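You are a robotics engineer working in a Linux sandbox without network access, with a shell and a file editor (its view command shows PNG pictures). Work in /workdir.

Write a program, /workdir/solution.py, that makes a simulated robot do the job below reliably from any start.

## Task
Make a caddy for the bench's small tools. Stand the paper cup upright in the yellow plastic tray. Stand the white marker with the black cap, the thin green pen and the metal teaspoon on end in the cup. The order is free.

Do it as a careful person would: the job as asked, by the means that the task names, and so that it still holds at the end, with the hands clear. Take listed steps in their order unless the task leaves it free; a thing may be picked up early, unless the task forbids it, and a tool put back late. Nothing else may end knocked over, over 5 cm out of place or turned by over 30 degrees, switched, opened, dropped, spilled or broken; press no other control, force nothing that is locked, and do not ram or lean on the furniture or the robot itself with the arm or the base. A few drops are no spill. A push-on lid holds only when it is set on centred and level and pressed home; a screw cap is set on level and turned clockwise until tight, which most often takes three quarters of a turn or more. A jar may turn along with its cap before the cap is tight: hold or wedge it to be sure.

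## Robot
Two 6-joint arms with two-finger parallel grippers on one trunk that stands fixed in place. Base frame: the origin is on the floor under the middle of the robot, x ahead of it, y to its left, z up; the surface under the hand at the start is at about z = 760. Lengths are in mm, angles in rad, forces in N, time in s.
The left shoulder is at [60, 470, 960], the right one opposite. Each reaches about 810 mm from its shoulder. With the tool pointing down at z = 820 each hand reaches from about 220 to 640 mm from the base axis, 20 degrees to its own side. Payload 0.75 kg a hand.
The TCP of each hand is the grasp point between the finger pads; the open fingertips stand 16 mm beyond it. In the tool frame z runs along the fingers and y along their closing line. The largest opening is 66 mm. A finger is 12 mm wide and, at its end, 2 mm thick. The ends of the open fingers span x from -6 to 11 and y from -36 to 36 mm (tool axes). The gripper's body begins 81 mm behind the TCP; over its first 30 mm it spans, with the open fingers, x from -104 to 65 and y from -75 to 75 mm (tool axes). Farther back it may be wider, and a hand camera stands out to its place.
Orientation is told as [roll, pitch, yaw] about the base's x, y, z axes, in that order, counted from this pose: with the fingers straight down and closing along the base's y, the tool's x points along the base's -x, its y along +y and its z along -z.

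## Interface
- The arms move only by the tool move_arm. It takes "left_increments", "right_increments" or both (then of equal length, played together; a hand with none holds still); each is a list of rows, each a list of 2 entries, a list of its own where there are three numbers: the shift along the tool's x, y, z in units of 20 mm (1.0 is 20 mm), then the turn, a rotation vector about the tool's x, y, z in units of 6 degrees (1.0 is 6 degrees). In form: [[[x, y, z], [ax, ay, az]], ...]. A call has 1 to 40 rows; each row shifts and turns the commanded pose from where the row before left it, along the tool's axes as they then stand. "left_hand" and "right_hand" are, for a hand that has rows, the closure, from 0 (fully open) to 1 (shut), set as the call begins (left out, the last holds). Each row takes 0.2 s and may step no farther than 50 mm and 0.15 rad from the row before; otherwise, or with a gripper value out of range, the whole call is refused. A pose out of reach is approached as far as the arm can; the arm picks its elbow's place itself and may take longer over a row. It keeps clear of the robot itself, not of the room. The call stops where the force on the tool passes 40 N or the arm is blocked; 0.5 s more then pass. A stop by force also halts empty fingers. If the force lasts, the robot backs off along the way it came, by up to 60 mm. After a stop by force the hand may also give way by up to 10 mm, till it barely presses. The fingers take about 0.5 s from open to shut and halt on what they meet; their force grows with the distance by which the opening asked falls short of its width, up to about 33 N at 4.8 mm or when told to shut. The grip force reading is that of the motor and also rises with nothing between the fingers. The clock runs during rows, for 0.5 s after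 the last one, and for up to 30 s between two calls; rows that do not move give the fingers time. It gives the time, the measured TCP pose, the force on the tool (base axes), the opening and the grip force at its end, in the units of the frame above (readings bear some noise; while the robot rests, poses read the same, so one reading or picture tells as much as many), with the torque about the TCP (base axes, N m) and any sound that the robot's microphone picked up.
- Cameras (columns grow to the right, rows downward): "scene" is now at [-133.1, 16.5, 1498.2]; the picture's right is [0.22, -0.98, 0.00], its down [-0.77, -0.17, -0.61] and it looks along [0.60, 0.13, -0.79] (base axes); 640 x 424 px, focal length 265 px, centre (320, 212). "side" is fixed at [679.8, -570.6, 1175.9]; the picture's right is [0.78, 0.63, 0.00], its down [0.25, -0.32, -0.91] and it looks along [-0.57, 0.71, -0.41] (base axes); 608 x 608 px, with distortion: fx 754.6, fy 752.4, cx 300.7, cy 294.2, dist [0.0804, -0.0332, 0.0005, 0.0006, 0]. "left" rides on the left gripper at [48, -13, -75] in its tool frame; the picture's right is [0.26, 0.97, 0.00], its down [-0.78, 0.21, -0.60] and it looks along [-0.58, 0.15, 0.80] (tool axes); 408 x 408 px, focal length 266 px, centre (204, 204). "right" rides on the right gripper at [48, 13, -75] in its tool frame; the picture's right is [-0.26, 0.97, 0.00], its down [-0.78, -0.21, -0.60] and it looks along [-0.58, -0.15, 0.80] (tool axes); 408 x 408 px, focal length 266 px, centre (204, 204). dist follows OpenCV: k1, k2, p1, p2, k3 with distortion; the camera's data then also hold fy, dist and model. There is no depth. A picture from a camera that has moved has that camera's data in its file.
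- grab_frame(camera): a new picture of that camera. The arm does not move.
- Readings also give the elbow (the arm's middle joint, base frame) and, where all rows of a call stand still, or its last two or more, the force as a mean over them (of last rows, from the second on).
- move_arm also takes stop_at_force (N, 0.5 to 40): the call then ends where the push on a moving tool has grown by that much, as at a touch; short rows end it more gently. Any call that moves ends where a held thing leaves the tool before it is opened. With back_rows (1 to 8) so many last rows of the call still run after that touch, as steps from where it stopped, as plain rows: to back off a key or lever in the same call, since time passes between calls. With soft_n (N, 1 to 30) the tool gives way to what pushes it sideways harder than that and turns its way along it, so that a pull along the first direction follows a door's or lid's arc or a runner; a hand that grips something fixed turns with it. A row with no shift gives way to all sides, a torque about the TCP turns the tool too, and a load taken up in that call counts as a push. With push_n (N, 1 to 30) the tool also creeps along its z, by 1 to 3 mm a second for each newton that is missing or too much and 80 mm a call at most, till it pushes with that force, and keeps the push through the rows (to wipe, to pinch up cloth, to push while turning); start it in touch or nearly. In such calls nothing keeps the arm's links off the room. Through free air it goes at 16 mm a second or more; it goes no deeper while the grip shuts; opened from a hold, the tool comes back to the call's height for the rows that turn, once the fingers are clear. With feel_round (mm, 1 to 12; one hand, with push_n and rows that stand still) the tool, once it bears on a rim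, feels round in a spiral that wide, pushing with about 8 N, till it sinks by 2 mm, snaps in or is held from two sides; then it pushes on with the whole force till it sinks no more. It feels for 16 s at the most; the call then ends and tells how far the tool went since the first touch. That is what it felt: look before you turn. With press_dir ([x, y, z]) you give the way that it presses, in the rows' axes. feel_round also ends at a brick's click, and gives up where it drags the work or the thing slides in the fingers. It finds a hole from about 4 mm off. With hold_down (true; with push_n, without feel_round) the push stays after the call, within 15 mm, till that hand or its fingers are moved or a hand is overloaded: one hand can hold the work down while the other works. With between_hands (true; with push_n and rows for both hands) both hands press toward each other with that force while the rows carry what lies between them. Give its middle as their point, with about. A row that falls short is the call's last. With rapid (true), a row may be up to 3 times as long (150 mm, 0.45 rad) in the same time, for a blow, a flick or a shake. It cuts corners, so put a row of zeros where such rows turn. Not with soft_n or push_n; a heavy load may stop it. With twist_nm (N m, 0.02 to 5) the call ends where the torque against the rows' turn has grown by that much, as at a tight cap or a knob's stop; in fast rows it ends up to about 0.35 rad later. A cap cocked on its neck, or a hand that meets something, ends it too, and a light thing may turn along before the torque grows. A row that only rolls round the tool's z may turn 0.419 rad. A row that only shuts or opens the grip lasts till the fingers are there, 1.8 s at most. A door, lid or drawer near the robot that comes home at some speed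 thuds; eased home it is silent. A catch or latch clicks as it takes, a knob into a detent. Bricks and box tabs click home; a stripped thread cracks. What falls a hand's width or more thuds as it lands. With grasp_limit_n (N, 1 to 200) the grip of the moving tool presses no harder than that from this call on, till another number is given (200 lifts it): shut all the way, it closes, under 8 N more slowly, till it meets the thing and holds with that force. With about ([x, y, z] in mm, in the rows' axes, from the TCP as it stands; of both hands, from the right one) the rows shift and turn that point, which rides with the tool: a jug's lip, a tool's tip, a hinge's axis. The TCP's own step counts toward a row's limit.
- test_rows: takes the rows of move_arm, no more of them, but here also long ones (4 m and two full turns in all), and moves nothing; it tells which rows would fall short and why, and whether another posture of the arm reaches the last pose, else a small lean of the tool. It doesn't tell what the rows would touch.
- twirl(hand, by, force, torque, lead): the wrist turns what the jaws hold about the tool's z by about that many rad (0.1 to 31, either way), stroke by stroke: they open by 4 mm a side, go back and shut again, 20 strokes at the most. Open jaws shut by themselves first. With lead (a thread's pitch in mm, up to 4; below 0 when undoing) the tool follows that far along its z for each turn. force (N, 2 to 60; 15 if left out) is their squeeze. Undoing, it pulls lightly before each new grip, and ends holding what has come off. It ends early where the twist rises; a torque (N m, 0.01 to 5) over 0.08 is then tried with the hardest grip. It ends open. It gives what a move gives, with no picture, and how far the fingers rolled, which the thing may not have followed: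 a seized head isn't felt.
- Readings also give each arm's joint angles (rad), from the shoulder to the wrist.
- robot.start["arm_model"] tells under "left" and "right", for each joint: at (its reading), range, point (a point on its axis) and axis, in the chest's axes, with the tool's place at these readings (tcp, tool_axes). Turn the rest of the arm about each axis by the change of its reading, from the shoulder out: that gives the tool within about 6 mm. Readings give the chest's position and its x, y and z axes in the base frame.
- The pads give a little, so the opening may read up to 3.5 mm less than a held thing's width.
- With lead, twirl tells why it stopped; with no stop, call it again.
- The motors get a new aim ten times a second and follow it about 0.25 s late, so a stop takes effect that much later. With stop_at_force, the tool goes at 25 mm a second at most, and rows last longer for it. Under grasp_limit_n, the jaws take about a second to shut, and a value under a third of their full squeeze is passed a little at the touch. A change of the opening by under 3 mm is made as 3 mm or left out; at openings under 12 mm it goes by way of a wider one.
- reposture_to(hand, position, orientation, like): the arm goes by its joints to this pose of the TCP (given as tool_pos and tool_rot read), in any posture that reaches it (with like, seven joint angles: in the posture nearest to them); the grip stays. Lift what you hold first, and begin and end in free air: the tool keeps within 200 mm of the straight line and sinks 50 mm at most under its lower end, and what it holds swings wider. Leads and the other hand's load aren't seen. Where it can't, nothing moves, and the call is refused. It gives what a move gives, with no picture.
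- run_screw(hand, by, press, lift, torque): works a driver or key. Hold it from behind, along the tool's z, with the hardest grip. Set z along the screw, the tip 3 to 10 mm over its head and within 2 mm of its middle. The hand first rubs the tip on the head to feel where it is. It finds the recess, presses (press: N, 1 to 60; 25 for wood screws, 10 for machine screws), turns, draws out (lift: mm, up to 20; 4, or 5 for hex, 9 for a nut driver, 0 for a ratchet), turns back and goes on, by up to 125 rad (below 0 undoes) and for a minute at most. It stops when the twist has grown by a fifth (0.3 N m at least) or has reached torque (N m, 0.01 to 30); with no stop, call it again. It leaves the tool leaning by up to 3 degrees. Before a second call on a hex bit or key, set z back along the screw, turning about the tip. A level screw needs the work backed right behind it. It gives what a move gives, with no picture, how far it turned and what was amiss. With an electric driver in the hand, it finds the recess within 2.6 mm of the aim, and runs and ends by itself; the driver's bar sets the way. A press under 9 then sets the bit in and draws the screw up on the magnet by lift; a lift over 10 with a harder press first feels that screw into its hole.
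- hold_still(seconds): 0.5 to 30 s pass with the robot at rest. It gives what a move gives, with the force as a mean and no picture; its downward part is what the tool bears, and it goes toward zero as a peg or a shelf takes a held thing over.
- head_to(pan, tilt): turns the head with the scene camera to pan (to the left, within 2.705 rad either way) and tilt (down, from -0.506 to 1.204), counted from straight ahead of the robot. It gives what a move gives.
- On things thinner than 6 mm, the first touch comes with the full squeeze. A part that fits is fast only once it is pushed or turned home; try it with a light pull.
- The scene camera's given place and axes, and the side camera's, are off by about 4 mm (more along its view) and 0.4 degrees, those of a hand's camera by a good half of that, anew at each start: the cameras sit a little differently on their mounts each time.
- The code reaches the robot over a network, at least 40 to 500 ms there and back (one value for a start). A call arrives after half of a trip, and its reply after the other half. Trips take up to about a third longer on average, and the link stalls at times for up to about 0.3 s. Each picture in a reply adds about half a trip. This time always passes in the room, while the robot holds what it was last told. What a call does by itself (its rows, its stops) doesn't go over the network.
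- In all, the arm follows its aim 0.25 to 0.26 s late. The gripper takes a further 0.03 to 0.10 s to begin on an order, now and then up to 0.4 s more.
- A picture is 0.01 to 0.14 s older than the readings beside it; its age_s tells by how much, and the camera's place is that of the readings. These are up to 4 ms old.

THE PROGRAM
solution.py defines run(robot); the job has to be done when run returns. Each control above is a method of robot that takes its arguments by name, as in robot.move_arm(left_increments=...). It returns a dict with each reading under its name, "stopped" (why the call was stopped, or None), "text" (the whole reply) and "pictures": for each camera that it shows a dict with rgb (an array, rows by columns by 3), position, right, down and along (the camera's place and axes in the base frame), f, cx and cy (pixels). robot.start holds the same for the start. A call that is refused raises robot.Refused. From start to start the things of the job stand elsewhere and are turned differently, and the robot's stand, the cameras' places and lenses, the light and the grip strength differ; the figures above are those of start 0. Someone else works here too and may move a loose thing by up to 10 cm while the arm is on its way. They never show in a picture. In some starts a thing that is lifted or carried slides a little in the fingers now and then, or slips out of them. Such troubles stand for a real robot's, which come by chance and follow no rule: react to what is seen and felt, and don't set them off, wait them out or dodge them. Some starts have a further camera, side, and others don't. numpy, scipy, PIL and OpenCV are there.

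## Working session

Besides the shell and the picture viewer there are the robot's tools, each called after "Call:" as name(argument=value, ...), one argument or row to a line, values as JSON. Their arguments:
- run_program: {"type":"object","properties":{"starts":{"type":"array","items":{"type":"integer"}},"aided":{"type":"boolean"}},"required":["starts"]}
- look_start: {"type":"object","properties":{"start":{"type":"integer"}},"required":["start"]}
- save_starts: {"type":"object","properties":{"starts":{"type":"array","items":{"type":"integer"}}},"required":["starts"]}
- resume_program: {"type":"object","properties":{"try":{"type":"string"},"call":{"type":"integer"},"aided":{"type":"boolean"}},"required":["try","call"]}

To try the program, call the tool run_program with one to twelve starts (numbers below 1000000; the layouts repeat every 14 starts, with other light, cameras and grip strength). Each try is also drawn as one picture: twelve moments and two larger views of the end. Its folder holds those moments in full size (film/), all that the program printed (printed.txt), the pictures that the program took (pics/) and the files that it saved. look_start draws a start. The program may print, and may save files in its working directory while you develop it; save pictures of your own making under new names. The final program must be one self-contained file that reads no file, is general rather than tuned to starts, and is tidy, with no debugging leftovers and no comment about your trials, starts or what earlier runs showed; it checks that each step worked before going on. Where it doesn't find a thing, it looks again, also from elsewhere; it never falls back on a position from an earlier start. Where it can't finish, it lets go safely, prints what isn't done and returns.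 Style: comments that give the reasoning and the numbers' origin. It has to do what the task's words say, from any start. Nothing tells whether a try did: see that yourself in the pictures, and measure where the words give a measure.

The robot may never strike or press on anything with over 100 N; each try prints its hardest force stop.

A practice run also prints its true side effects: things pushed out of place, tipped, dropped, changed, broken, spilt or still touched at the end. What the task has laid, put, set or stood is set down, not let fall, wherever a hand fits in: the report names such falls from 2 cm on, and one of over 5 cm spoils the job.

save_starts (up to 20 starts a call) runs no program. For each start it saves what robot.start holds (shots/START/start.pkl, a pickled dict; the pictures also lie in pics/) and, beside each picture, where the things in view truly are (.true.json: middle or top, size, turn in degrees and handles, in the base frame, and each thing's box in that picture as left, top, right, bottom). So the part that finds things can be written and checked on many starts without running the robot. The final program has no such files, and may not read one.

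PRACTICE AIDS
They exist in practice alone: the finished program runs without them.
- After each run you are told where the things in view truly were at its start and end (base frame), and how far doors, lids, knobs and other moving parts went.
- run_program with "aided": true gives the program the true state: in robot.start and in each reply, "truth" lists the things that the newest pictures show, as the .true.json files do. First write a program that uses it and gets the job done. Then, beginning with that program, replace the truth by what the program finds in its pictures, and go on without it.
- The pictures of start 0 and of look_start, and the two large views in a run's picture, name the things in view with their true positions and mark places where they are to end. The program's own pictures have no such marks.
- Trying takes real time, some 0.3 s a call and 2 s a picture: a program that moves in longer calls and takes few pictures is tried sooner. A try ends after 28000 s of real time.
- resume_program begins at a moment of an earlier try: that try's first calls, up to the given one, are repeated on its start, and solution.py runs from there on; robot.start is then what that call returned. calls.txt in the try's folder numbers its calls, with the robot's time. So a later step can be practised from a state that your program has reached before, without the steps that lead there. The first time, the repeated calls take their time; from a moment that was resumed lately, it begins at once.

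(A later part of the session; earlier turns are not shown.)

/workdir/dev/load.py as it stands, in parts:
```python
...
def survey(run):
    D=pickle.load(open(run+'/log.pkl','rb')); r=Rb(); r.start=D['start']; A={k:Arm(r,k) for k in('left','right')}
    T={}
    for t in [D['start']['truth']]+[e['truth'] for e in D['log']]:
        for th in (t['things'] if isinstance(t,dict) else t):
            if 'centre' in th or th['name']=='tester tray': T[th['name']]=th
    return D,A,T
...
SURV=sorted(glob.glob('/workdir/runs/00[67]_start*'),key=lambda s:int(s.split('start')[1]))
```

View /workdir/v/a.png

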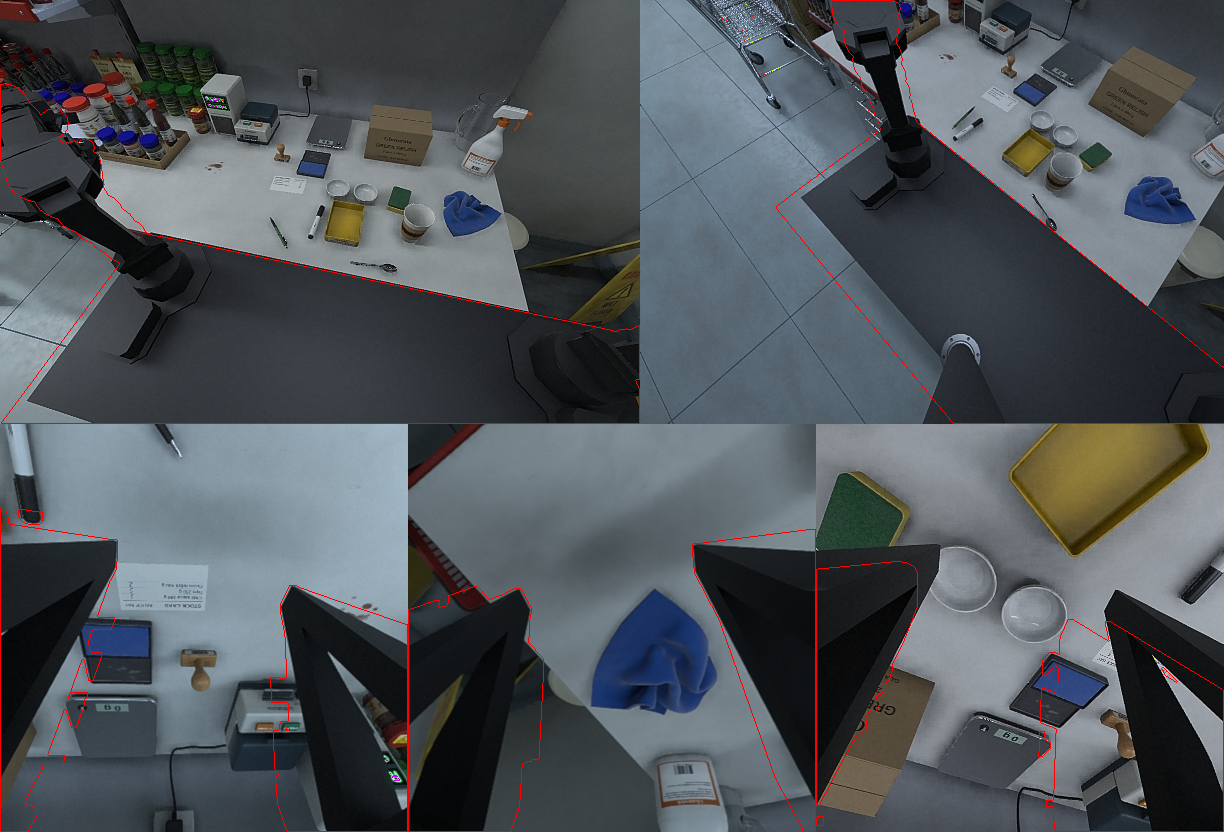

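```bash
cd /workdir && ls -la . src dev runs | head -100 && cat src/10_base.py src/20_arm.py
```

```text
.:
total 56
drwxr-xr-x  9 agent agent  4096 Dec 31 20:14 .
drwxr-xr-x 22 root  root   4096 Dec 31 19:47 ..
drwxr-xr-x  2 agent agent  4096 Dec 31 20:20 dev
drwxr-xr-x  2 agent agent  4096 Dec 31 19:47 pics
drwxr-xr-x 21 agent agent  4096 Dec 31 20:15 runs
drwxr-xr-x 22 agent agent  4096 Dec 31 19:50 shots
-rw-r--r--  1 agent agent 13642 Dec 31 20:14 solution.py
drwxr-xr-x  2 agent agent  4096 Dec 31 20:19 src
drwxr-xr-x  3 agent agent  4096 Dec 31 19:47 start0
drwxr-xr-x  2 agent agent  4096 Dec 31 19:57 v

dev:
total 88
drwxr-xr-x 2 agent agent  4096 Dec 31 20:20 .
drwxr-xr-x 9 agent agent  4096 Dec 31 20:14 ..
-rw-r--r-- 1 agent agent  3587 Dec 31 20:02 ba.py
-rw-r--r-- 1 agent agent  2171 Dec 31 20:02 ba2.py
-rw-r--r-- 1 agent agent 22854 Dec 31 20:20 built.py
-rw-r--r-- 1 agent agent  7347 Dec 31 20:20 cal_0123456789.pkl
-rw-r--r-- 1 agent agent  1281 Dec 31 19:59 exp1.py
-rw-r--r-- 1 agent agent  1014 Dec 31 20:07 exp2.py
-rw-r--r-- 1 agent agent  1673 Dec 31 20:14 exp3.py
-rw-r--r-- 1 agent agent  2211 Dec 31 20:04 fitoff.py
-rw-r--r-- 1 agent agent  1333 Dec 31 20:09 grip.py
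-rw-r--r-- 1 agent agent  3615 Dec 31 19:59 kin0.py
-rw-r--r-- 1 agent agent  1061 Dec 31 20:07 lag.py
-rw-r--r-- 1 agent agent   993 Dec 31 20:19 load.py
-rw-r--r-- 1 agent agent   653 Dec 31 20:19 t_cal.py
-rw-r--r-- 1 agent agent  2077 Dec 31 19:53 truecam.py

runs:
total 84
drwxr-xr-x 21 agent agent 4096 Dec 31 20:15 .
drwxr-xr-x  9 agent agent 4096 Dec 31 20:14 ..
drwxr-xr-x  3 agent agent 4096 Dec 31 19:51 002_start10
drwxr-xr-x  4 agent agent 4096 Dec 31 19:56 003_start0
drwxr-xr-x  4 agent agent 4096 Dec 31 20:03 004_start0
drwxr-xr-x  4 agent agent 4096 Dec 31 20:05 004_start14
drwxr-xr-x  4 agent agent 4096 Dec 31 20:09 005_start0
drwxr-xr-x  4 agent agent 4096 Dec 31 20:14 006_start0
drwxr-xr-x  4 agent agent 4096 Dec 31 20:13 006_start10
drwxr-xr-x  4 agent agent 4096 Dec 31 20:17 007_start1
drwxr-xr-x  4 agent agent 4096 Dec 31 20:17 007_start11
drwxr-xr-x  4 agent agent 4096 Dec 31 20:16 007_start12
drwxr-xr-x  4 agent agent 4096 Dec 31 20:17 007_start13
drwxr-xr-x  4 agent agent 4096 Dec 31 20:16 007_start2
drwxr-xr-x  4 agent agent 4096 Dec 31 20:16 007_start3
drwxr-xr-x  4 agent agent 4096 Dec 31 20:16 007_start4
drwxr-xr-x  4 agent agent 4096 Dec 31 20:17 007_start5
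drwxr-xr-x  4 agent agent 4096 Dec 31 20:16 007_start6
drwxr-xr-x  4 agent agent 4096 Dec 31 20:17 007_start7
drwxr-xr-x  4 agent agent 4096 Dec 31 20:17 007_start8
drwxr-xr-x  4 agent agent 4096 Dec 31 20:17 007_start9

src:
total 40
drwxr-xr-x 2 agent agent  4096 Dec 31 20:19 .
drwxr-xr-x 9 agent agent  4096 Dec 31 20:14 ..
-rw-r--r-- 1 agent agent  1719 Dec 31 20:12 10_base.py
-rw-r--r-- 1 agent agent 10250 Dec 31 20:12 20_arm.py
-rw-r--r-- 1 agent agent  6592 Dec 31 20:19 30_view.py
-rw-r--r-- 1 agent agent  4293 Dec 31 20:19 40_calib.py
import itertools

import cv2
import numpy as np
from scipy import ndimage, optimize, sparse
from scipy.sparse.linalg import spsolve
from scipy.spatial.transform import Rotation

UP = np.array([0.0, 0.0, 1.0])
DOWNWARD = np.diag([-1.0, 1.0, -1.0])  # the tool's axes at zero roll, pitch and yaw
FULL_OPENING = 66.0


class Trouble(Exception):
    """A step did not work; the text says what was seen or felt."""


def turn(axis, angle):
    """Rotation matrices about the x (0), y (1) or z (2) axis; angle may be an array."""
    angle = np.asarray(angle, float)
    i, j = (axis + 1) % 3, (axis + 2) % 3
    m = np.zeros(angle.shape + (3, 3))
    m[..., axis, axis] = 1
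    m[..., i, i] = m[..., j, j] = np.cos(angle)
    m[..., j, i] = np.sin(angle)
    m[..., i, j] = -np.sin(angle)
    return m


def spin(vector):
    """The rotation matrix of a rotation vector."""
    return Rotation.from_rotvec(vector).as_matrix()


def spin_vector(matrix):
    return Rotation.from_matrix(matrix).as_rotvec()


def norm(v):
    return np.linalg.norm(v, axis=-1)


def unit(v):
    return v / np.maximum(norm(v), 1e-9)[..., None]


def heading(angle):
    """Level unit vectors at these angles from the base's x axis."""
    return np.stack([np.cos(angle), np.sin(angle), np.zeros_like(angle, float)], -1)


def bearing(v):
    return np.arctan2(v[..., 1], v[..., 0])


def apply(rot, v):
    return np.einsum("...ij,...j->...i", rot, v)


def inverse(rot):
    return np.swapaxes(rot, -1, -2)


def at_height(point, z):
    return np.array([point[0], point[1], z], float)


def grid(*axes):
    """Every combination of the values, as one flat array per axis."""
    return [a.ravel() for a in np.meshgrid(*axes, indexing="ij")]


# ---------------------------------------------------------------------------- the arms

class Arm:
    """One arm: its kinematics, its calibration and its motion.

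    Joint vectors are waist, shoulder, elbow, forearm roll, wrist pitch and wrist roll, with
    the right arm's signs. They are true angles: the motors' readings plus the offsets that
    calibrate() finds.
    """

    def __init__(self, robot, side):
        self.robot, self.side = robot, side
        model = robot.start["arm_model"][side]
        point = np.array(model["point"])
        self.outward = 1.0 if side == "left" else -1.0
        self.signs = np.array([-self.outward, 1, 1, -self.outward, 1, -self.outward])
        self.shoulder = np.array(robot.start["chest position"]) + point[1]
        upper = point[3] - point[1]
        self.upper_arm, self.forearm = norm(upper), norm(point[5] - point[3])
        self.hand = norm(np.array(model["tcp"]) - point[5])
        # The elbow sits ahead of the upper arm's own axis by this angle.
        self.crook = np.arcsin(norm(upper[:2]) / self.upper_arm) - model["at"][1]
        self.limits = np.sort(np.delete(model["range"], 2, 0) * self.signs[:, None], 1)
        self.offsets = np.zeros(6)
        self.reading = robot.start
        self.aim = self.read_joints()  # where the motors were last told to go
        self.sense = np.ones(6)  # the way each joint last turned
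        self.trim = np.zeros((2, 6))  # learnt lag, for turning down and for turning up
        pos, rot = self.forward(self.aim)
        place, axes = picture_pose(robot.start["pictures"][side])
        self.given_mount = rot.T @ (place - pos), rot.T @ axes
        self.mount = self.given_mount

    # -- kinematics

    def joint_places(self, q):
        """The elbow and the wrist."""
        def link(angle, length):
            return length * (heading(q[..., 0]) * np.sin(angle)[..., None]
                             + UP * np.cos(angle)[..., None])
        elbow = self.shoulder + link(q[..., 1] + self.crook, self.upper_arm)
        return elbow, elbow + link(q[..., 1] + q[..., 2], self.forearm)

    def forward(self, q):
        rot = (turn(2, q[..., 0]) @ turn(1, q[..., 1] + q[..., 2]) @ turn(2, q[..., 3])
               @ turn(1, q[..., 4]) @ turn(2, q[..., 5]))
        return self.joint_places(q)[1] + self.hand * rot[..., 2], rot

    def solve(self, pos, rot):
        """Joints for tool poses, elbow up and wrist bent forward; NaN where out of reach."""
        wrist = pos - self.hand * rot[..., 2] - self.shoulder
        a, b = self.upper_arm, self.forearm
        cos = (norm(wrist) ** 2 - a * a - b * b) / (2 * a * b)
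        bend = np.arccos(np.where(abs(cos) < 1, cos, np.nan))
        lean = (np.arctan2(norm(wrist[..., :2]), wrist[..., 2])
                - np.arctan2(b * np.sin(bend), a + b * cos))
        m = inverse(turn(2, bearing(wrist)) @ turn(1, lean + bend)) @ rot
        return np.stack([bearing(wrist), lean - self.crook, bend + self.crook,
                         np.arctan2(m[..., 1, 2], m[..., 0, 2]),
                         np.arccos(np.clip(m[..., 2, 2], -1, 1)),
                         np.arctan2(m[..., 2, 1], -m[..., 2, 0])], -1)

    def leeway(self, q):
        """How far (rad) postures are from a joint's end, a straight elbow or a straight wrist.

        Near the last two, small moves of the tool need large ones of the joints. The forearm
        is kept from rolling past 110 degrees, so that the wrist never has to flip.
        """
        room = np.minimum(q - self.limits[:, 0], self.limits[:, 1] - q).min(-1)
        room = np.minimum.reduce([room, q[..., 2] - self.crook - 0.12, q[..., 4] - 0.2,
                                  1.92 - abs(q[..., 3]), 2.7 - q[..., 2]])
        return np.nan_to_num(room, nan=-1.0)

    # -- readings

    def read_joints(self):
        rot = Rotation.from_euler("xyz", self.reading[self.side + "_tool_rot"]).as_matrix()
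        q = self.solve(np.array(self.reading[self.side + "_tool_pos"]), rot @ DOWNWARD)
        coarse = np.delete(self.reading[self.side + "_joint angles"], 2) * self.signs
        return q if np.all(abs(q - coarse) < 0.02) else coarse

    @property
    def joints(self):
        return self.read_joints() + self.offsets

    @property
    def pose(self):
        return self.forward(self.joints)

    @property
    def opening(self):
        return self.reading[self.side + "_opening"]

    def camera_pose(self, q, mount=None):
        pos, rot = self.forward(q)
        place, axes = mount or self.mount
        return pos + apply(rot, place), rot @ axes

    # -- motion

    def lag(self, q, sense):
        """Where the joints come to rest, less their aim (rad), when turning this way.

        Friction holds each joint back, and the shoulder and the elbow also sag, the more the
        farther the arm leans out. The figures are measured ones; trim follows the rest.
        """
        lean = np.sin(q[1] + self.crook)
        turning_up = np.array([-3, 8 * lean, -4, -4, -5, -4]) / 1000 + self.trim[1]
        turning_down = np.array([3, 29 + 24 * lean, 18, 4, 5, 5]) / 1000 + self.trim[0]
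        return np.where(sense > 0, turning_up, turning_down)

    def play(self, aims, **options):
        """Send motor aims as rows: at most 40 a call, each under 50 mm and 0.15 rad."""
        steps = []
        for aim in aims:
            start = steps[-1] if steps else self.aim
            (p0, r0), (p1, r1) = self.forward(start), self.forward(aim)
            n = int(max(norm(p1 - p0) / 44, norm(spin_vector(r0.T @ r1)) / 0.13)) + 1
            steps += list(np.linspace(start, aim, n + 1)[1:])
        for first in range(0, len(steps), 40):
            pos, rot = self.forward(np.array([self.aim] + steps[first:first + 40]))
            shifts = apply(inverse(rot[:-1]), np.diff(pos, axis=0)) / 20
            turns = spin_vector(inverse(rot[:-1]) @ rot[1:]) / np.radians(6)
            options[self.side + "_increments"] = np.stack([shifts, turns], 1).tolist()
            self.reading = self.robot.move_arm(**options)
            self.aim = steps[first:first + 40][-1]
            if self.reading["stopped"]:
                self.aim = self.read_joints()
                raise Trouble(f"the {self.side} arm stopped: {self.reading['stopped']}")

    def follow(self, path, learn=True):
        """Go through these postures, a row for each, aiming off by the lag."""
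        aims, anchor = [], self.joints
        moved = np.zeros(6, bool)
        for q in path:
            # A joint that is within 2 mrad (about one count of its encoder) is left alone.
            turning = abs(q - anchor) > 0.002
            self.sense = np.where(turning, np.sign(q - anchor), self.sense)
            anchor = np.where(turning, q, anchor)
            moved |= turning
            aims.append(np.where(moved, q - self.offsets - self.lag(q, self.sense), self.aim))
        self.play(aims + aims[-1:])
        if learn:
            missed = np.clip(self.joints - path[-1], -0.01, 0.01) * moved
            self.trim[(self.sense > 0).astype(int), np.arange(6)] += 0.7 * missed
            self.trim = np.clip(self.trim, -0.02, 0.02)

    def settle(self, q, point=(0.0, 0.0, 0.0), within=1.5):
        """Correct until a point that rides with the tool is within so many mm of its goal."""
        pos, rot = self.forward(q)
        for _ in range(4):
            now, now_rot = self.pose
            if max(norm(now - pos), norm(now - pos + (now_rot - rot) @ point)) < within:
                return
            self.follow([q])

    def line(self, pos, rot, step=12.0, start=None):
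        """Postures along the straight line to a pose, step mm (or step/200 rad) apart."""
        p0, r0 = start or self.pose
        swing = spin_vector(r0.T @ rot)
        n = int(max(norm(pos - p0), 200 * norm(swing)) / step) + 1
        share = np.linspace(0, 1, n + 1)[1:, None]
        return self.solve(p0 + share * (pos - p0), r0 @ spin(share * swing))

    def slide(self, pos, rot=None, step=12.0, learn=True):
        """Move the tool along a straight line."""
        path = self.line(pos, self.pose[1] if rot is None else rot, step)
        if self.leeway(path).min() < -0.1:
            raise Trouble(f"the {self.side} arm cannot reach {np.round(pos)}")
        self.follow(path, learn)

    def sweep(self, start, goal, step=35.0):
        """Postures along the straight line in joint space, about step mm of travel apart."""
        pos, rot = self.forward(np.linspace(start, goal, 9))
        swing = norm(spin_vector(inverse(rot[:-1]) @ rot[1:])).sum()
        n = int(max(norm(np.diff(pos, axis=0)).sum(), 300 * swing) / step) + 1
        return np.linspace(start, goal, n + 1)[1:]

    def resync(self):
        """Make the robot's commanded pose equal to aim; rows only tell changes of it."""
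        self.aim = self.read_joints() - (self.lag(self.joints, 1) + self.lag(self.joints, -1)) / 2
        pos, rot = self.forward(self.aim)
        self.reading = self.robot.reposture_to(
            hand=self.side, position=pos.tolist(),
            orientation=Rotation.from_matrix(rot @ DOWNWARD).as_euler("xyz").tolist(),
            like=np.insert(self.aim * self.signs, 2, 0).tolist())

    def grip(self, opening, force=None):
        """Set the fingers (mm), with rows that stand still to give them time."""
        options = {self.side + "_hand": float(np.clip(1 - opening / FULL_OPENING, 0, 1))}
        if force:
            options["grasp_limit_n"] = force
        self.play([self.aim] * (7 if force else 3), **options)

    def posture(self, swing, radius, z, rot):
        """The posture with the TCP at a bearing and a distance from the shoulder."""
        return self.solve(at_height(self.shoulder + radius * heading(swing), z), rot)

    @property
    def parked(self):
        """Drawn in and turned 60 degrees outward: clear of the bench and the head's view."""
        swing = self.outward * np.radians(60)
        return self.posture(swing, 250, self.shoulder[2] + 70, turn(2, swing / 2) @ DOWNWARD)


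def picture_pose(picture):
    axes = np.array([picture["right"], picture["down"], picture["along"]], float).T
    return np.array(picture["position"], float), Rotation.from_matrix(axes).as_matrix()
```

```bash
cd /workdir && cat src/30_view.py src/40_calib.py dev/load.py dev/t_cal.py dev/exp3.py
```

```text
# ---------------------------------------------------------------------------- the robot's shape

# A finger's cross-sections in tool axes, measured in pictures of it: z, least x, most x and
# thickness. The fingertip's middle lies 5.5 mm to the side of the TCP.
FINGER = np.array([[16, 0, 11, 2], [-4, -8, 15, 9], [-24, -18, 22, 18], [-45, -27, 31, 24],
                   [-72, -20, 22, 24]], float)
FINGERTIP = np.array([5.5, 0.0, 16.0])
# The robot's own table: its front edge, half width and top (the shoulders are 127 mm higher).
STAND_FRONT, STAND_HALF_WIDTH, STAND_TOP = 170.0, 620.0, 833.0


def finger_points(opening, side, step):
    """Points about step mm apart along a finger's four long edges, in tool axes."""
    z = np.linspace(FINGER[0, 0], FINGER[-1, 0], int(88 / step) + 1)
    least, most, thick = (np.interp(-z, -FINGER[:, 0], FINGER[:, k]) for k in (1, 2, 3))
    return np.vstack([np.c_[x, side * (opening / 2 + y), z]
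                      for x in (least, most) for y in (0 * thick, thick)])


def body_balls(arm):
    """Balls (x, y, z, radius) in tool axes that hold the gripper behind its fingers."""
    rail = [(x, y, -86, 17) for x in (-9, 11) for y in np.linspace(-62, 62, 7)]
    housing = [(-82, 0, -113, 30), (-48, 0, -118, 20), (-10, 0, -118, 36)]
    wrist = [(0, 0, z, 36) for z in (-150, -175, -200)]
    camera = [(x, arm.mount[0][1], -81, r) for x, r in ((34, 8), (55, 13))]
    return np.array(rail + housing + wrist + camera, float)


def arm_balls(arm, q):
    """Middles and radii of balls that hold the arm but for its fingers, in the base frame."""
    pos, rot = arm.forward(q)
    elbow, wrist = (p[..., None, :] for p in arm.joint_places(q))
    body = body_balls(arm)
    share = np.linspace(0, 1, 8)[:, None]
    middles = [pos[..., None, :] + body[:, :3] @ inverse(rot), elbow + share * (wrist - elbow),
               arm.shoulder + share * (elbow - arm.shoulder)]
    return np.concatenate(middles, -2), np.r_[body[:, 3], np.full(16, 42.0)]


# ---------------------------------------------------------------------------- pictures

class View:
    """A picture, with its camera's pose and a mask of what the robot itself hides."""

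    def __init__(self, picture, arms, owner=None):
        self.rgb = np.asarray(picture["rgb"], np.float32) + 1
        self.focal = picture["f"]
        self.middle = np.array([picture["cx"], picture["cy"]]) - 0.5
        self.place, self.axes = picture_pose(picture)
        self.owner = owner
        if owner:
            # The camera's given pose is the freshest reading of the arm's motors.
            rot = self.axes @ owner.given_mount[1].T
            self.motors = owner.solve(self.place - rot @ owner.given_mount[0], rot)
            self.update_pose()
        self.hidden = self.robot_mask(arms)

    def update_pose(self):
        self.place, self.axes = self.owner.camera_pose(self.motors + self.owner.offsets)

    def project(self, points):
        """Pixels and depths of points."""
        local = (points - self.place) @ self.axes
        depth = local[..., 2]
        return local[..., :2] * self.focal / np.maximum(depth, 1)[..., None] + self.middle, depth

    def rays(self, pixels):
        flat = (pixels - self.middle) / self.focal
        return np.concatenate([flat, np.ones_like(flat[..., :1])], -1) @ self.axes.T

    def on_level(self, pixels, z):
        """Where the pixels' rays meet a level plane."""
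        rays = self.rays(pixels)
        return self.place + rays * ((z - self.place[2]) / np.minimum(rays[..., 2:], -1e-3))

    def sample(self, image, points):
        """The image's values at the points' pixels, and which of the points can be seen."""
        pixels, depth = self.project(points)
        flat = np.clip(pixels.reshape(-1, 2), -9, 9999).astype(np.float32)
        table = np.resize(flat, (len(flat) // 1024 + 1, 1024, 2))  # remap wants a table
        values = cv2.remap(image, table, None, cv2.INTER_LINEAR, borderMode=cv2.BORDER_REPLICATE)
        hidden = cv2.remap(self.hidden, table, None, cv2.INTER_NEAREST, borderValue=1)
        values = values.reshape((-1,) + image.shape[2:])[:len(flat)]
        seen = (hidden.ravel()[:len(flat)].reshape(depth.shape) == 0) & (depth > 20)
        return values.reshape(depth.shape + image.shape[2:]), seen

    def sees(self, points):
        return self.sample(self.hidden, points)[1]

    def outline(self, points):
        """A mask of the convex hull of those of the points that are before the camera."""
        mask = np.zeros(self.rgb.shape[:2], np.uint8)
        pixels, depth = self.project(points)
        if (depth > 8).sum() > 2:
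            cv2.fillConvexPoly(mask, cv2.convexHull(pixels[depth > 8].round().astype(np.int32)), 1)
        return mask

    def robot_mask(self, arms):
        x, y, z = grid(np.linspace(-300, STAND_FRONT, 12),
                       np.linspace(-1, 1, 25) * STAND_HALF_WIDTH, [STAND_TOP - 50, STAND_TOP])
        mask = self.outline(np.c_[x, y, z])
        for arm in arms:
            own = arm is self.owner
            q = self.motors + arm.offsets if own else arm.joints
            pos, rot = arm.forward(q)
            for side in (-1, 1):
                mask |= self.outline(pos + finger_points(arm.opening, side, 3) @ rot.T)
            if not own:
                middles, radii = arm_balls(arm, q)
                for pixel, depth, radius in zip(*self.project(middles), radii):
                    if depth > radius:
                        cv2.circle(mask, tuple(int(v) for v in pixel),
                                   int(radius * self.focal / depth), 1, -1)
        # A hand camera sits up to 4 mm off its given place: 12 pixels at the fingertips.
        grow = 25 if self.owner else 5
        grown = cv2.dilate(mask, cv2.getStructuringElement(cv2.MORPH_ELLIPSE, (grow, grow)))
        if not self.owner:
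            return grown
        # In that margin, the fingers are told from the bench by their blackness.
        grey = cv2.GaussianBlur(self.rgb.mean(2), (0, 0), 1)
        black = (grey < 0.45 * np.percentile(grey[grown == 0], 80)).astype(np.uint8)
        black = cv2.morphologyEx(black, cv2.MORPH_OPEN, np.ones((3, 3)))
        return cv2.dilate(black & grown | cv2.erode(mask, np.ones((9, 9))), np.ones((5, 5)))


def level_grid(middle, half, step, z):
    """A square grid of points on a level plane; rows run along x, columns along y."""
    offsets = np.arange(-half, half + step / 2, step)
    x, y = np.meshgrid(middle[0] + offsets, middle[1] + offsets, indexing="ij")
    return np.dstack([x, y, np.full_like(x, z)])


# ---------------------------------------------------------------------------- calibration
# The hands lie some degrees from where they are read, as if each joint's zero were off. The
# six offsets of an arm, and its camera's seat, are those that make the rays to the same spot
# from different postures meet.

# How far off each may be: the joints (rad), the camera's place (mm) and its turn (rad).
CALIBRATION_SPREAD = np.r_[np.radians([1, 0.7, 0.7, 3, 2, 3]), [2.5] * 3, [np.radians(0.25)] * 3]


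def bench_features(view, middle, bench):
    """SIFT spots in the picture as laid flat on the bench, where all views look alike."""
    plane = level_grid(middle, 480, 1.0, bench + 5)
    grey, seen = view.sample(view.rgb.mean(2), plane)
    seen = cv2.erode(seen.astype(np.uint8), np.ones((9, 9)))
    grey = np.clip(grey * 170 / np.percentile(view.rgb, 85), 0, 255).astype(np.uint8)
    sift = cv2.SIFT_create(contrastThreshold=0.015)
    spots = list({k.pt: k for k in sift.detect(grey, seen) if k.size < 16}.values())
    if len(spots) < 10:
        return None
    for spot in spots:
        spot.angle = 0
    spots, looks = sift.compute(grey, spots)
    points = plane[0, 0] + np.array([(k.pt[1], k.pt[0], 0) for k in spots])
    return points, looks, (points - view.place) @ view.axes


def match_views(views, middle, bench):
    """Pairs of view numbers, and of rays in those cameras' axes, that show the same spot."""
    features = [bench_features(view, middle, bench) for view in views]
    pairs, rays = [np.zeros((0, 2), int)], [np.zeros((0, 2, 3))]
    for i, j in itertools.combinations(range(len(views)), 2):
        if not (features[i] and features[j]):
            continue
        (p, a, u), (q, b, v) = features[i], features[j]
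        unlike = (a * a).sum(1)[:, None] + (b * b).sum(1) - 2 * a @ b.T
        unlike[norm(p[:, None, :2] - q[:, :2]) > 120] = 1e9  # farther than the errors explain
        rows, best = np.arange(len(a)), unlike.argmin(1)
        first, second = np.partition(unlike, 1, axis=1)[:, :2].T
        sure = (first < 0.45 * second) & (first < 200 ** 2) & (unlike.argmin(0)[best] == rows)
        if sure.sum() >= 8:
            pairs.append(np.tile([i, j], (sure.sum(), 1)))
            rays.append(unit(np.stack([u[sure], v[best[sure]]], 1)))
    return np.concatenate(pairs), np.concatenate(rays)


def calibrate(arms, views, middle, bench):
    """Fit the arms' offsets; returns the matched spots in space and each arm's share of them."""
    pairs, rays = match_views(views, middle, bench)

    def adopt(x):
        for arm, part in zip(arms, x.reshape(-1, 12) * CALIBRATION_SPREAD):
            place, axes = arm.given_mount
            arm.offsets, arm.mount = part[:6], (place + part[6:9], spin(part[9:]) @ axes)
        for view in views:
            view.update_pose()
        places = np.array([view.place for view in views])[pairs]
        return places, apply(np.array([view.axes for view in views])[pairs], rays)

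    def misses(x):
        """By how many pixels each pair of rays misses a common plane."""
        places, ways = adopt(x)
        base = unit(places[:, 1] - places[:, 0])
        normals = np.cross(base[:, None], ways)
        return (views[0].focal * (normals[:, 0] * ways[:, 1]).sum(1)
                / np.sqrt((normals ** 2).sum((1, 2)) + 1e-4))

    x = np.zeros(12 * len(arms))
    # Gauss-Newton steps; wrong matches lose their say as the tolerance narrows.
    for tolerance in np.maximum(12 * 0.7 ** np.arange(16), 0.5):
        miss = misses(x)
        slope = np.array([misses(x + 1e-3 * e) - miss for e in np.eye(len(x))]).T / 1e-3
        weight = 1 / (tolerance ** 2 + miss ** 2) / 4  # a spot counts in about four pairs
        x -= np.linalg.solve(slope.T * weight @ slope + np.eye(len(x)),
                             slope.T * weight @ miss + x)
    good = abs(misses(x)) < 0.8
    places, ways = adopt(x)
    base, across = places[:, 1] - places[:, 0], np.cross(ways[:, 0], ways[:, 1])
    depth = (np.cross(base, ways[:, 1]) * across).sum(1) / np.maximum(norm(across) ** 2, 1e-9)
    spots = (places[:, 0] + ways[:, 0] * depth[:, None])[good & (norm(across) > 0.15) & (depth > 0)]
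    owners = [views[k].owner for k in pairs[good].ravel()]
    return spots, [owners.count(arm) for arm in arms]
import sys,pickle,glob,os,time,numpy as np,cv2
sys.path.insert(0,'/workdir')
def build(extra=(),out='/workdir/dev/built.py',upto='99'):
    s=''.join(open(f).read() for f in sorted(glob.glob('/workdir/src/*.py')) if os.path.basename(f)[:2]<=upto)+''.join(open(f).read() for f in extra)
    open(out,'w').write(s)
build(); 
from built import *
np.set_printoptions(precision=1,suppress=True,linewidth=200)
class Rb: pass
def survey(run):
    D=pickle.load(open(run+'/log.pkl','rb')); r=Rb(); r.start=D['start']; A={k:Arm(r,k) for k in('left','right')}
    T={}
    for t in [D['start']['truth']]+[e['truth'] for e in D['log']]:
        for th in (t['things'] if isinstance(t,dict) else t):
            if 'centre' in th or th['name']=='tester tray': T[th['name']]=th
    return D,A,T
def mkview(e,A):
    for a in A.values(): a.reading=e['r']
    return View(e['pic'],list(A.values()),A.get(e['side']))
SURV=sorted(glob.glob('/workdir/runs/00[67]_start*'),key=lambda s:int(s.split('start')[1]))
from load import *
sub=sys.argv[1] if len(sys.argv)>1 else '0123456789'
out={}
for run in SURV:
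    D,A,T=survey(run); t=time.time()
    V=[mkview(e,A) for e in D['log'] if e['side']!='scene' and e['tag'] in sub]
    spots,n=calibrate(list(A.values()),V,np.array(T['tester tray']['top']),760)
    z=spots[:,2]; h=np.histogram(z,np.arange(740,790,1.))[0]; z0=740.5+ndimage.gaussian_filter1d(h*1.,1).argmax()
    print(run[-7:],n,'z',z0,*[f"{np.degrees(a.offsets)} {a.mount[0]-a.given_mount[0]}" for a in A.values()],round(time.time()-t))
    out[run]={k:(a.offsets,a.mount) for k,a in A.items()}
pickle.dump(out,open(f'/workdir/dev/cal_{sub}.pkl','wb'))
import pickle
LOG=[]
def run(robot):
    D=np.radians
    A={k:Arm(robot,k) for k in('left','right')}
    truth=robot.start['truth']
    if isinstance(truth,dict): truth=truth['things']
    C=np.array([t for t in truth if t['name']=='tester tray'][0]['top'])
    def snap(a,cam,tag):
        g=robot.grab_frame(camera=cam)
        LOG.append(dict(side=cam,tag=tag,pic=g['pictures'][cam],r={k:v for k,v in a.reading.items() if k not in('pictures','truth')},truth=g.get('truth')))
    def go(a,q,tag=''):
        a.follow(a.sweep(a.joints,q)); e=a.pose[0]-a.forward(q)[0]; n=a.reading['t']
        if tag:
            a.settle(q)
    try:
        for a in A.values():
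            a.resync(); p,R=a.pose
            q=a.posture(a.joints[0],330,1040,R)
            a.follow(np.vstack([a.sweep(a.joints,q),a.sweep(q,a.parked)]))
        snap(a,'scene','park')
        for a in A.values():
            if norm(C-a.shoulder)>900: continue
            a0=bearing(C-a.shoulder); y0=bearing(C)*0.6+a0*0.15
            for i,(daz,r,z,yaw,pit,roll) in enumerate([(25,350,1030,0,0,0),(25,500,1000,0,0,0),(20,430,1000,0,0,25),(12,460,1020,0,-20,0),(10,460,960,45,0,0),(0,500,1000,0,0,0),(0,450,1000,0,0,-25),(10,460,1020,-45,0,0),(5,400,980,0,30,0),(0,380,1030,0,0,0)]):
                az=a0+a.outward*D(daz)
                R=turn(2,az)@turn(1,-D(pit))@turn(0,D(roll)*a.outward)@turn(2,y0-az+D(yaw)*a.outward)@DOWNWARD
                q=a.posture(az,r,z,R)
                if a.leeway(q)<0: print('skip',i); continue
                go(a,q,str(i)); snap(a,a.side,str(i))
            go(a,a.parked)
    finally:
        pickle.dump(dict(start=robot.start,log=LOG),open('log.pkl','wb'))
```

View /workdir/start0/pics/000_scene.png

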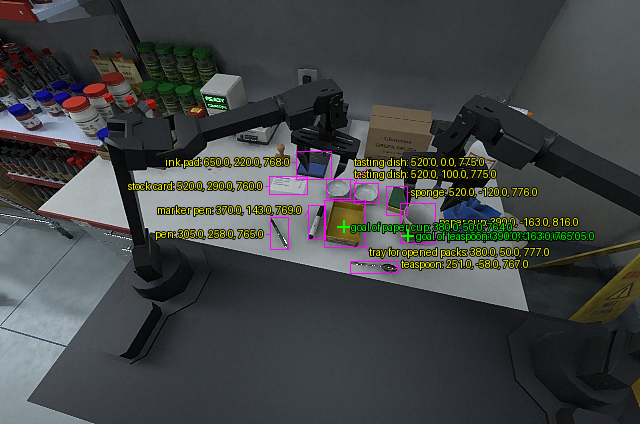

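```bash
cd /workdir && ls v shots/0 shots/0/pics runs/007_start9 && cat shots/0/pics/000_scene.true.json | head -80
```

```text
runs/007_start9:
calls.txt
film
film.png
log.pkl
pics
printed.txt
solution.py

shots/0:
pics
start.pkl

shots/0/pics:
000_left.json
000_left.png
000_left.true.json
000_right.json
000_right.png
000_right.true.json
000_scene.json
000_scene.png
000_scene.true.json
000_side.json
000_side.png
000_side.true.json

v:
a.png
hands.png
scenes0.png
scenes1.png
scenes2.png
sides.png
{"time_s": 0.0, "things": [{"name": "paper cup", "centre": [390.0, -163.0, 816.0], "size": [90.0, 88.0, 112.0], "yaw": 26.0, "tilt": 0, "foot_top_z": [760.0, 872.0], "box": [400, 203, 435, 243]}, {"name": "tester tray", "top": [380.0, 50.0, 764.0], "size": [104.0, 144.0], "yaw": -90.0}, {"name": "marker pen", "centre": [370.0, 143.0, 769.0], "size": [135.0, 20.0, 18.0], "yaw": -4.0, "tilt": 0, "foot_top_z": [760.0, 778.0], "box": [308, 205, 325, 239]}, {"name": "paper cup", "top": [390.0, -163.0, 765.0], "size": [42.0, 42.0], "yaw": 26.0}, {"name": "pen", "centre": [305.0, 258.0, 765.0], "size": [142.0, 12.0, 10.0], "yaw": 42.0, "tilt": 0, "foot_top_z": [760.0, 770.0], "box": [270, 217, 288, 249]}, {"name": "teaspoon", "centre": [251.0, -58.0, 767.0], "size": [140.0, 29.0, 14.0], "yaw": -89.0, "tilt": 0, "foot_top_z": [760.0, 774.0], "handles": [[250.0, -39.0, 767.0]], "box": [350, 261, 397, 273]}, {"name": "tray for opened packs", "centre": [380.0, 50.0, 777.0], "size": [110.0, 150.0, 35.0], "yaw": -90.0, "tilt": 0, "foot_top_z": [760.0, 795.0], "box": [324, 200, 365, 247]}, {"name": "tasting dish", "centre": [520.0, 100.0, 775.0], "size": [85.0, 83.0, 30.0], "yaw": -90.0, "tilt": 0, "foot_top_z": [760.0, 790.0], "box": [326, 179, 350, 198]}, {"name": "tasting dish", "centre":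 [520.0, 0.0, 775.0], "size": [85.0, 83.0, 30.0], "yaw": -90.0, "tilt": 0, "foot_top_z": [760.0, 790.0], "box": [354, 183, 378, 203]}, {"name": "stock card", "centre": [520.0, 290.0, 760.0], "size": [127.0, 76.0, 0.0], "yaw": -87.0, "tilt": 0, "foot_top_z": [760.0, 760.0], "box": [269, 176, 307, 194]}, {"name": "sponge", "centre": [520.0, -120.0, 776.0], "corners": [[569.0, -98.0, 763.0], [481.0, -83.0, 763.0], [471.0, -142.0, 777.0], [559.0, -157.0, 789.0]], "top_z": 792.0, "box": [386, 186, 407, 215]}, {"name": "ink pad", "centre": [650.0, 220.0, 768.0], "size": [110.0, 144.0, 16.0], "yaw": -90.0, "tilt": 0, "foot_top_z": [760.0, 776.0], "box": [296, 151, 331, 179]}]}
```

```bash
cd /workdir/dev && cat > t_show.py <<'E'
from load import *
k=int(sys.argv[1])
D,A,T=survey(SURV[k])
ims=[]
for e in D['log']:
    im=np.array(e['pic']['rgb'])
    if e['side']=='scene': continue
    im=im.copy(); cv2.putText(im,e['side']+e['tag'],(5,20),0,0.6,(255,0,0),2)
    ims.append(im)
while len(ims)%5: ims.append(ims[0]*0)
M=np.vstack([np.hstack(ims[i:i+5]) for i in range(0,len(ims),5)])
cv2.imwrite('/workdir/v/a.png',M[...,::-1])
E
python t_show.py 0
```

```text
(no output)
```

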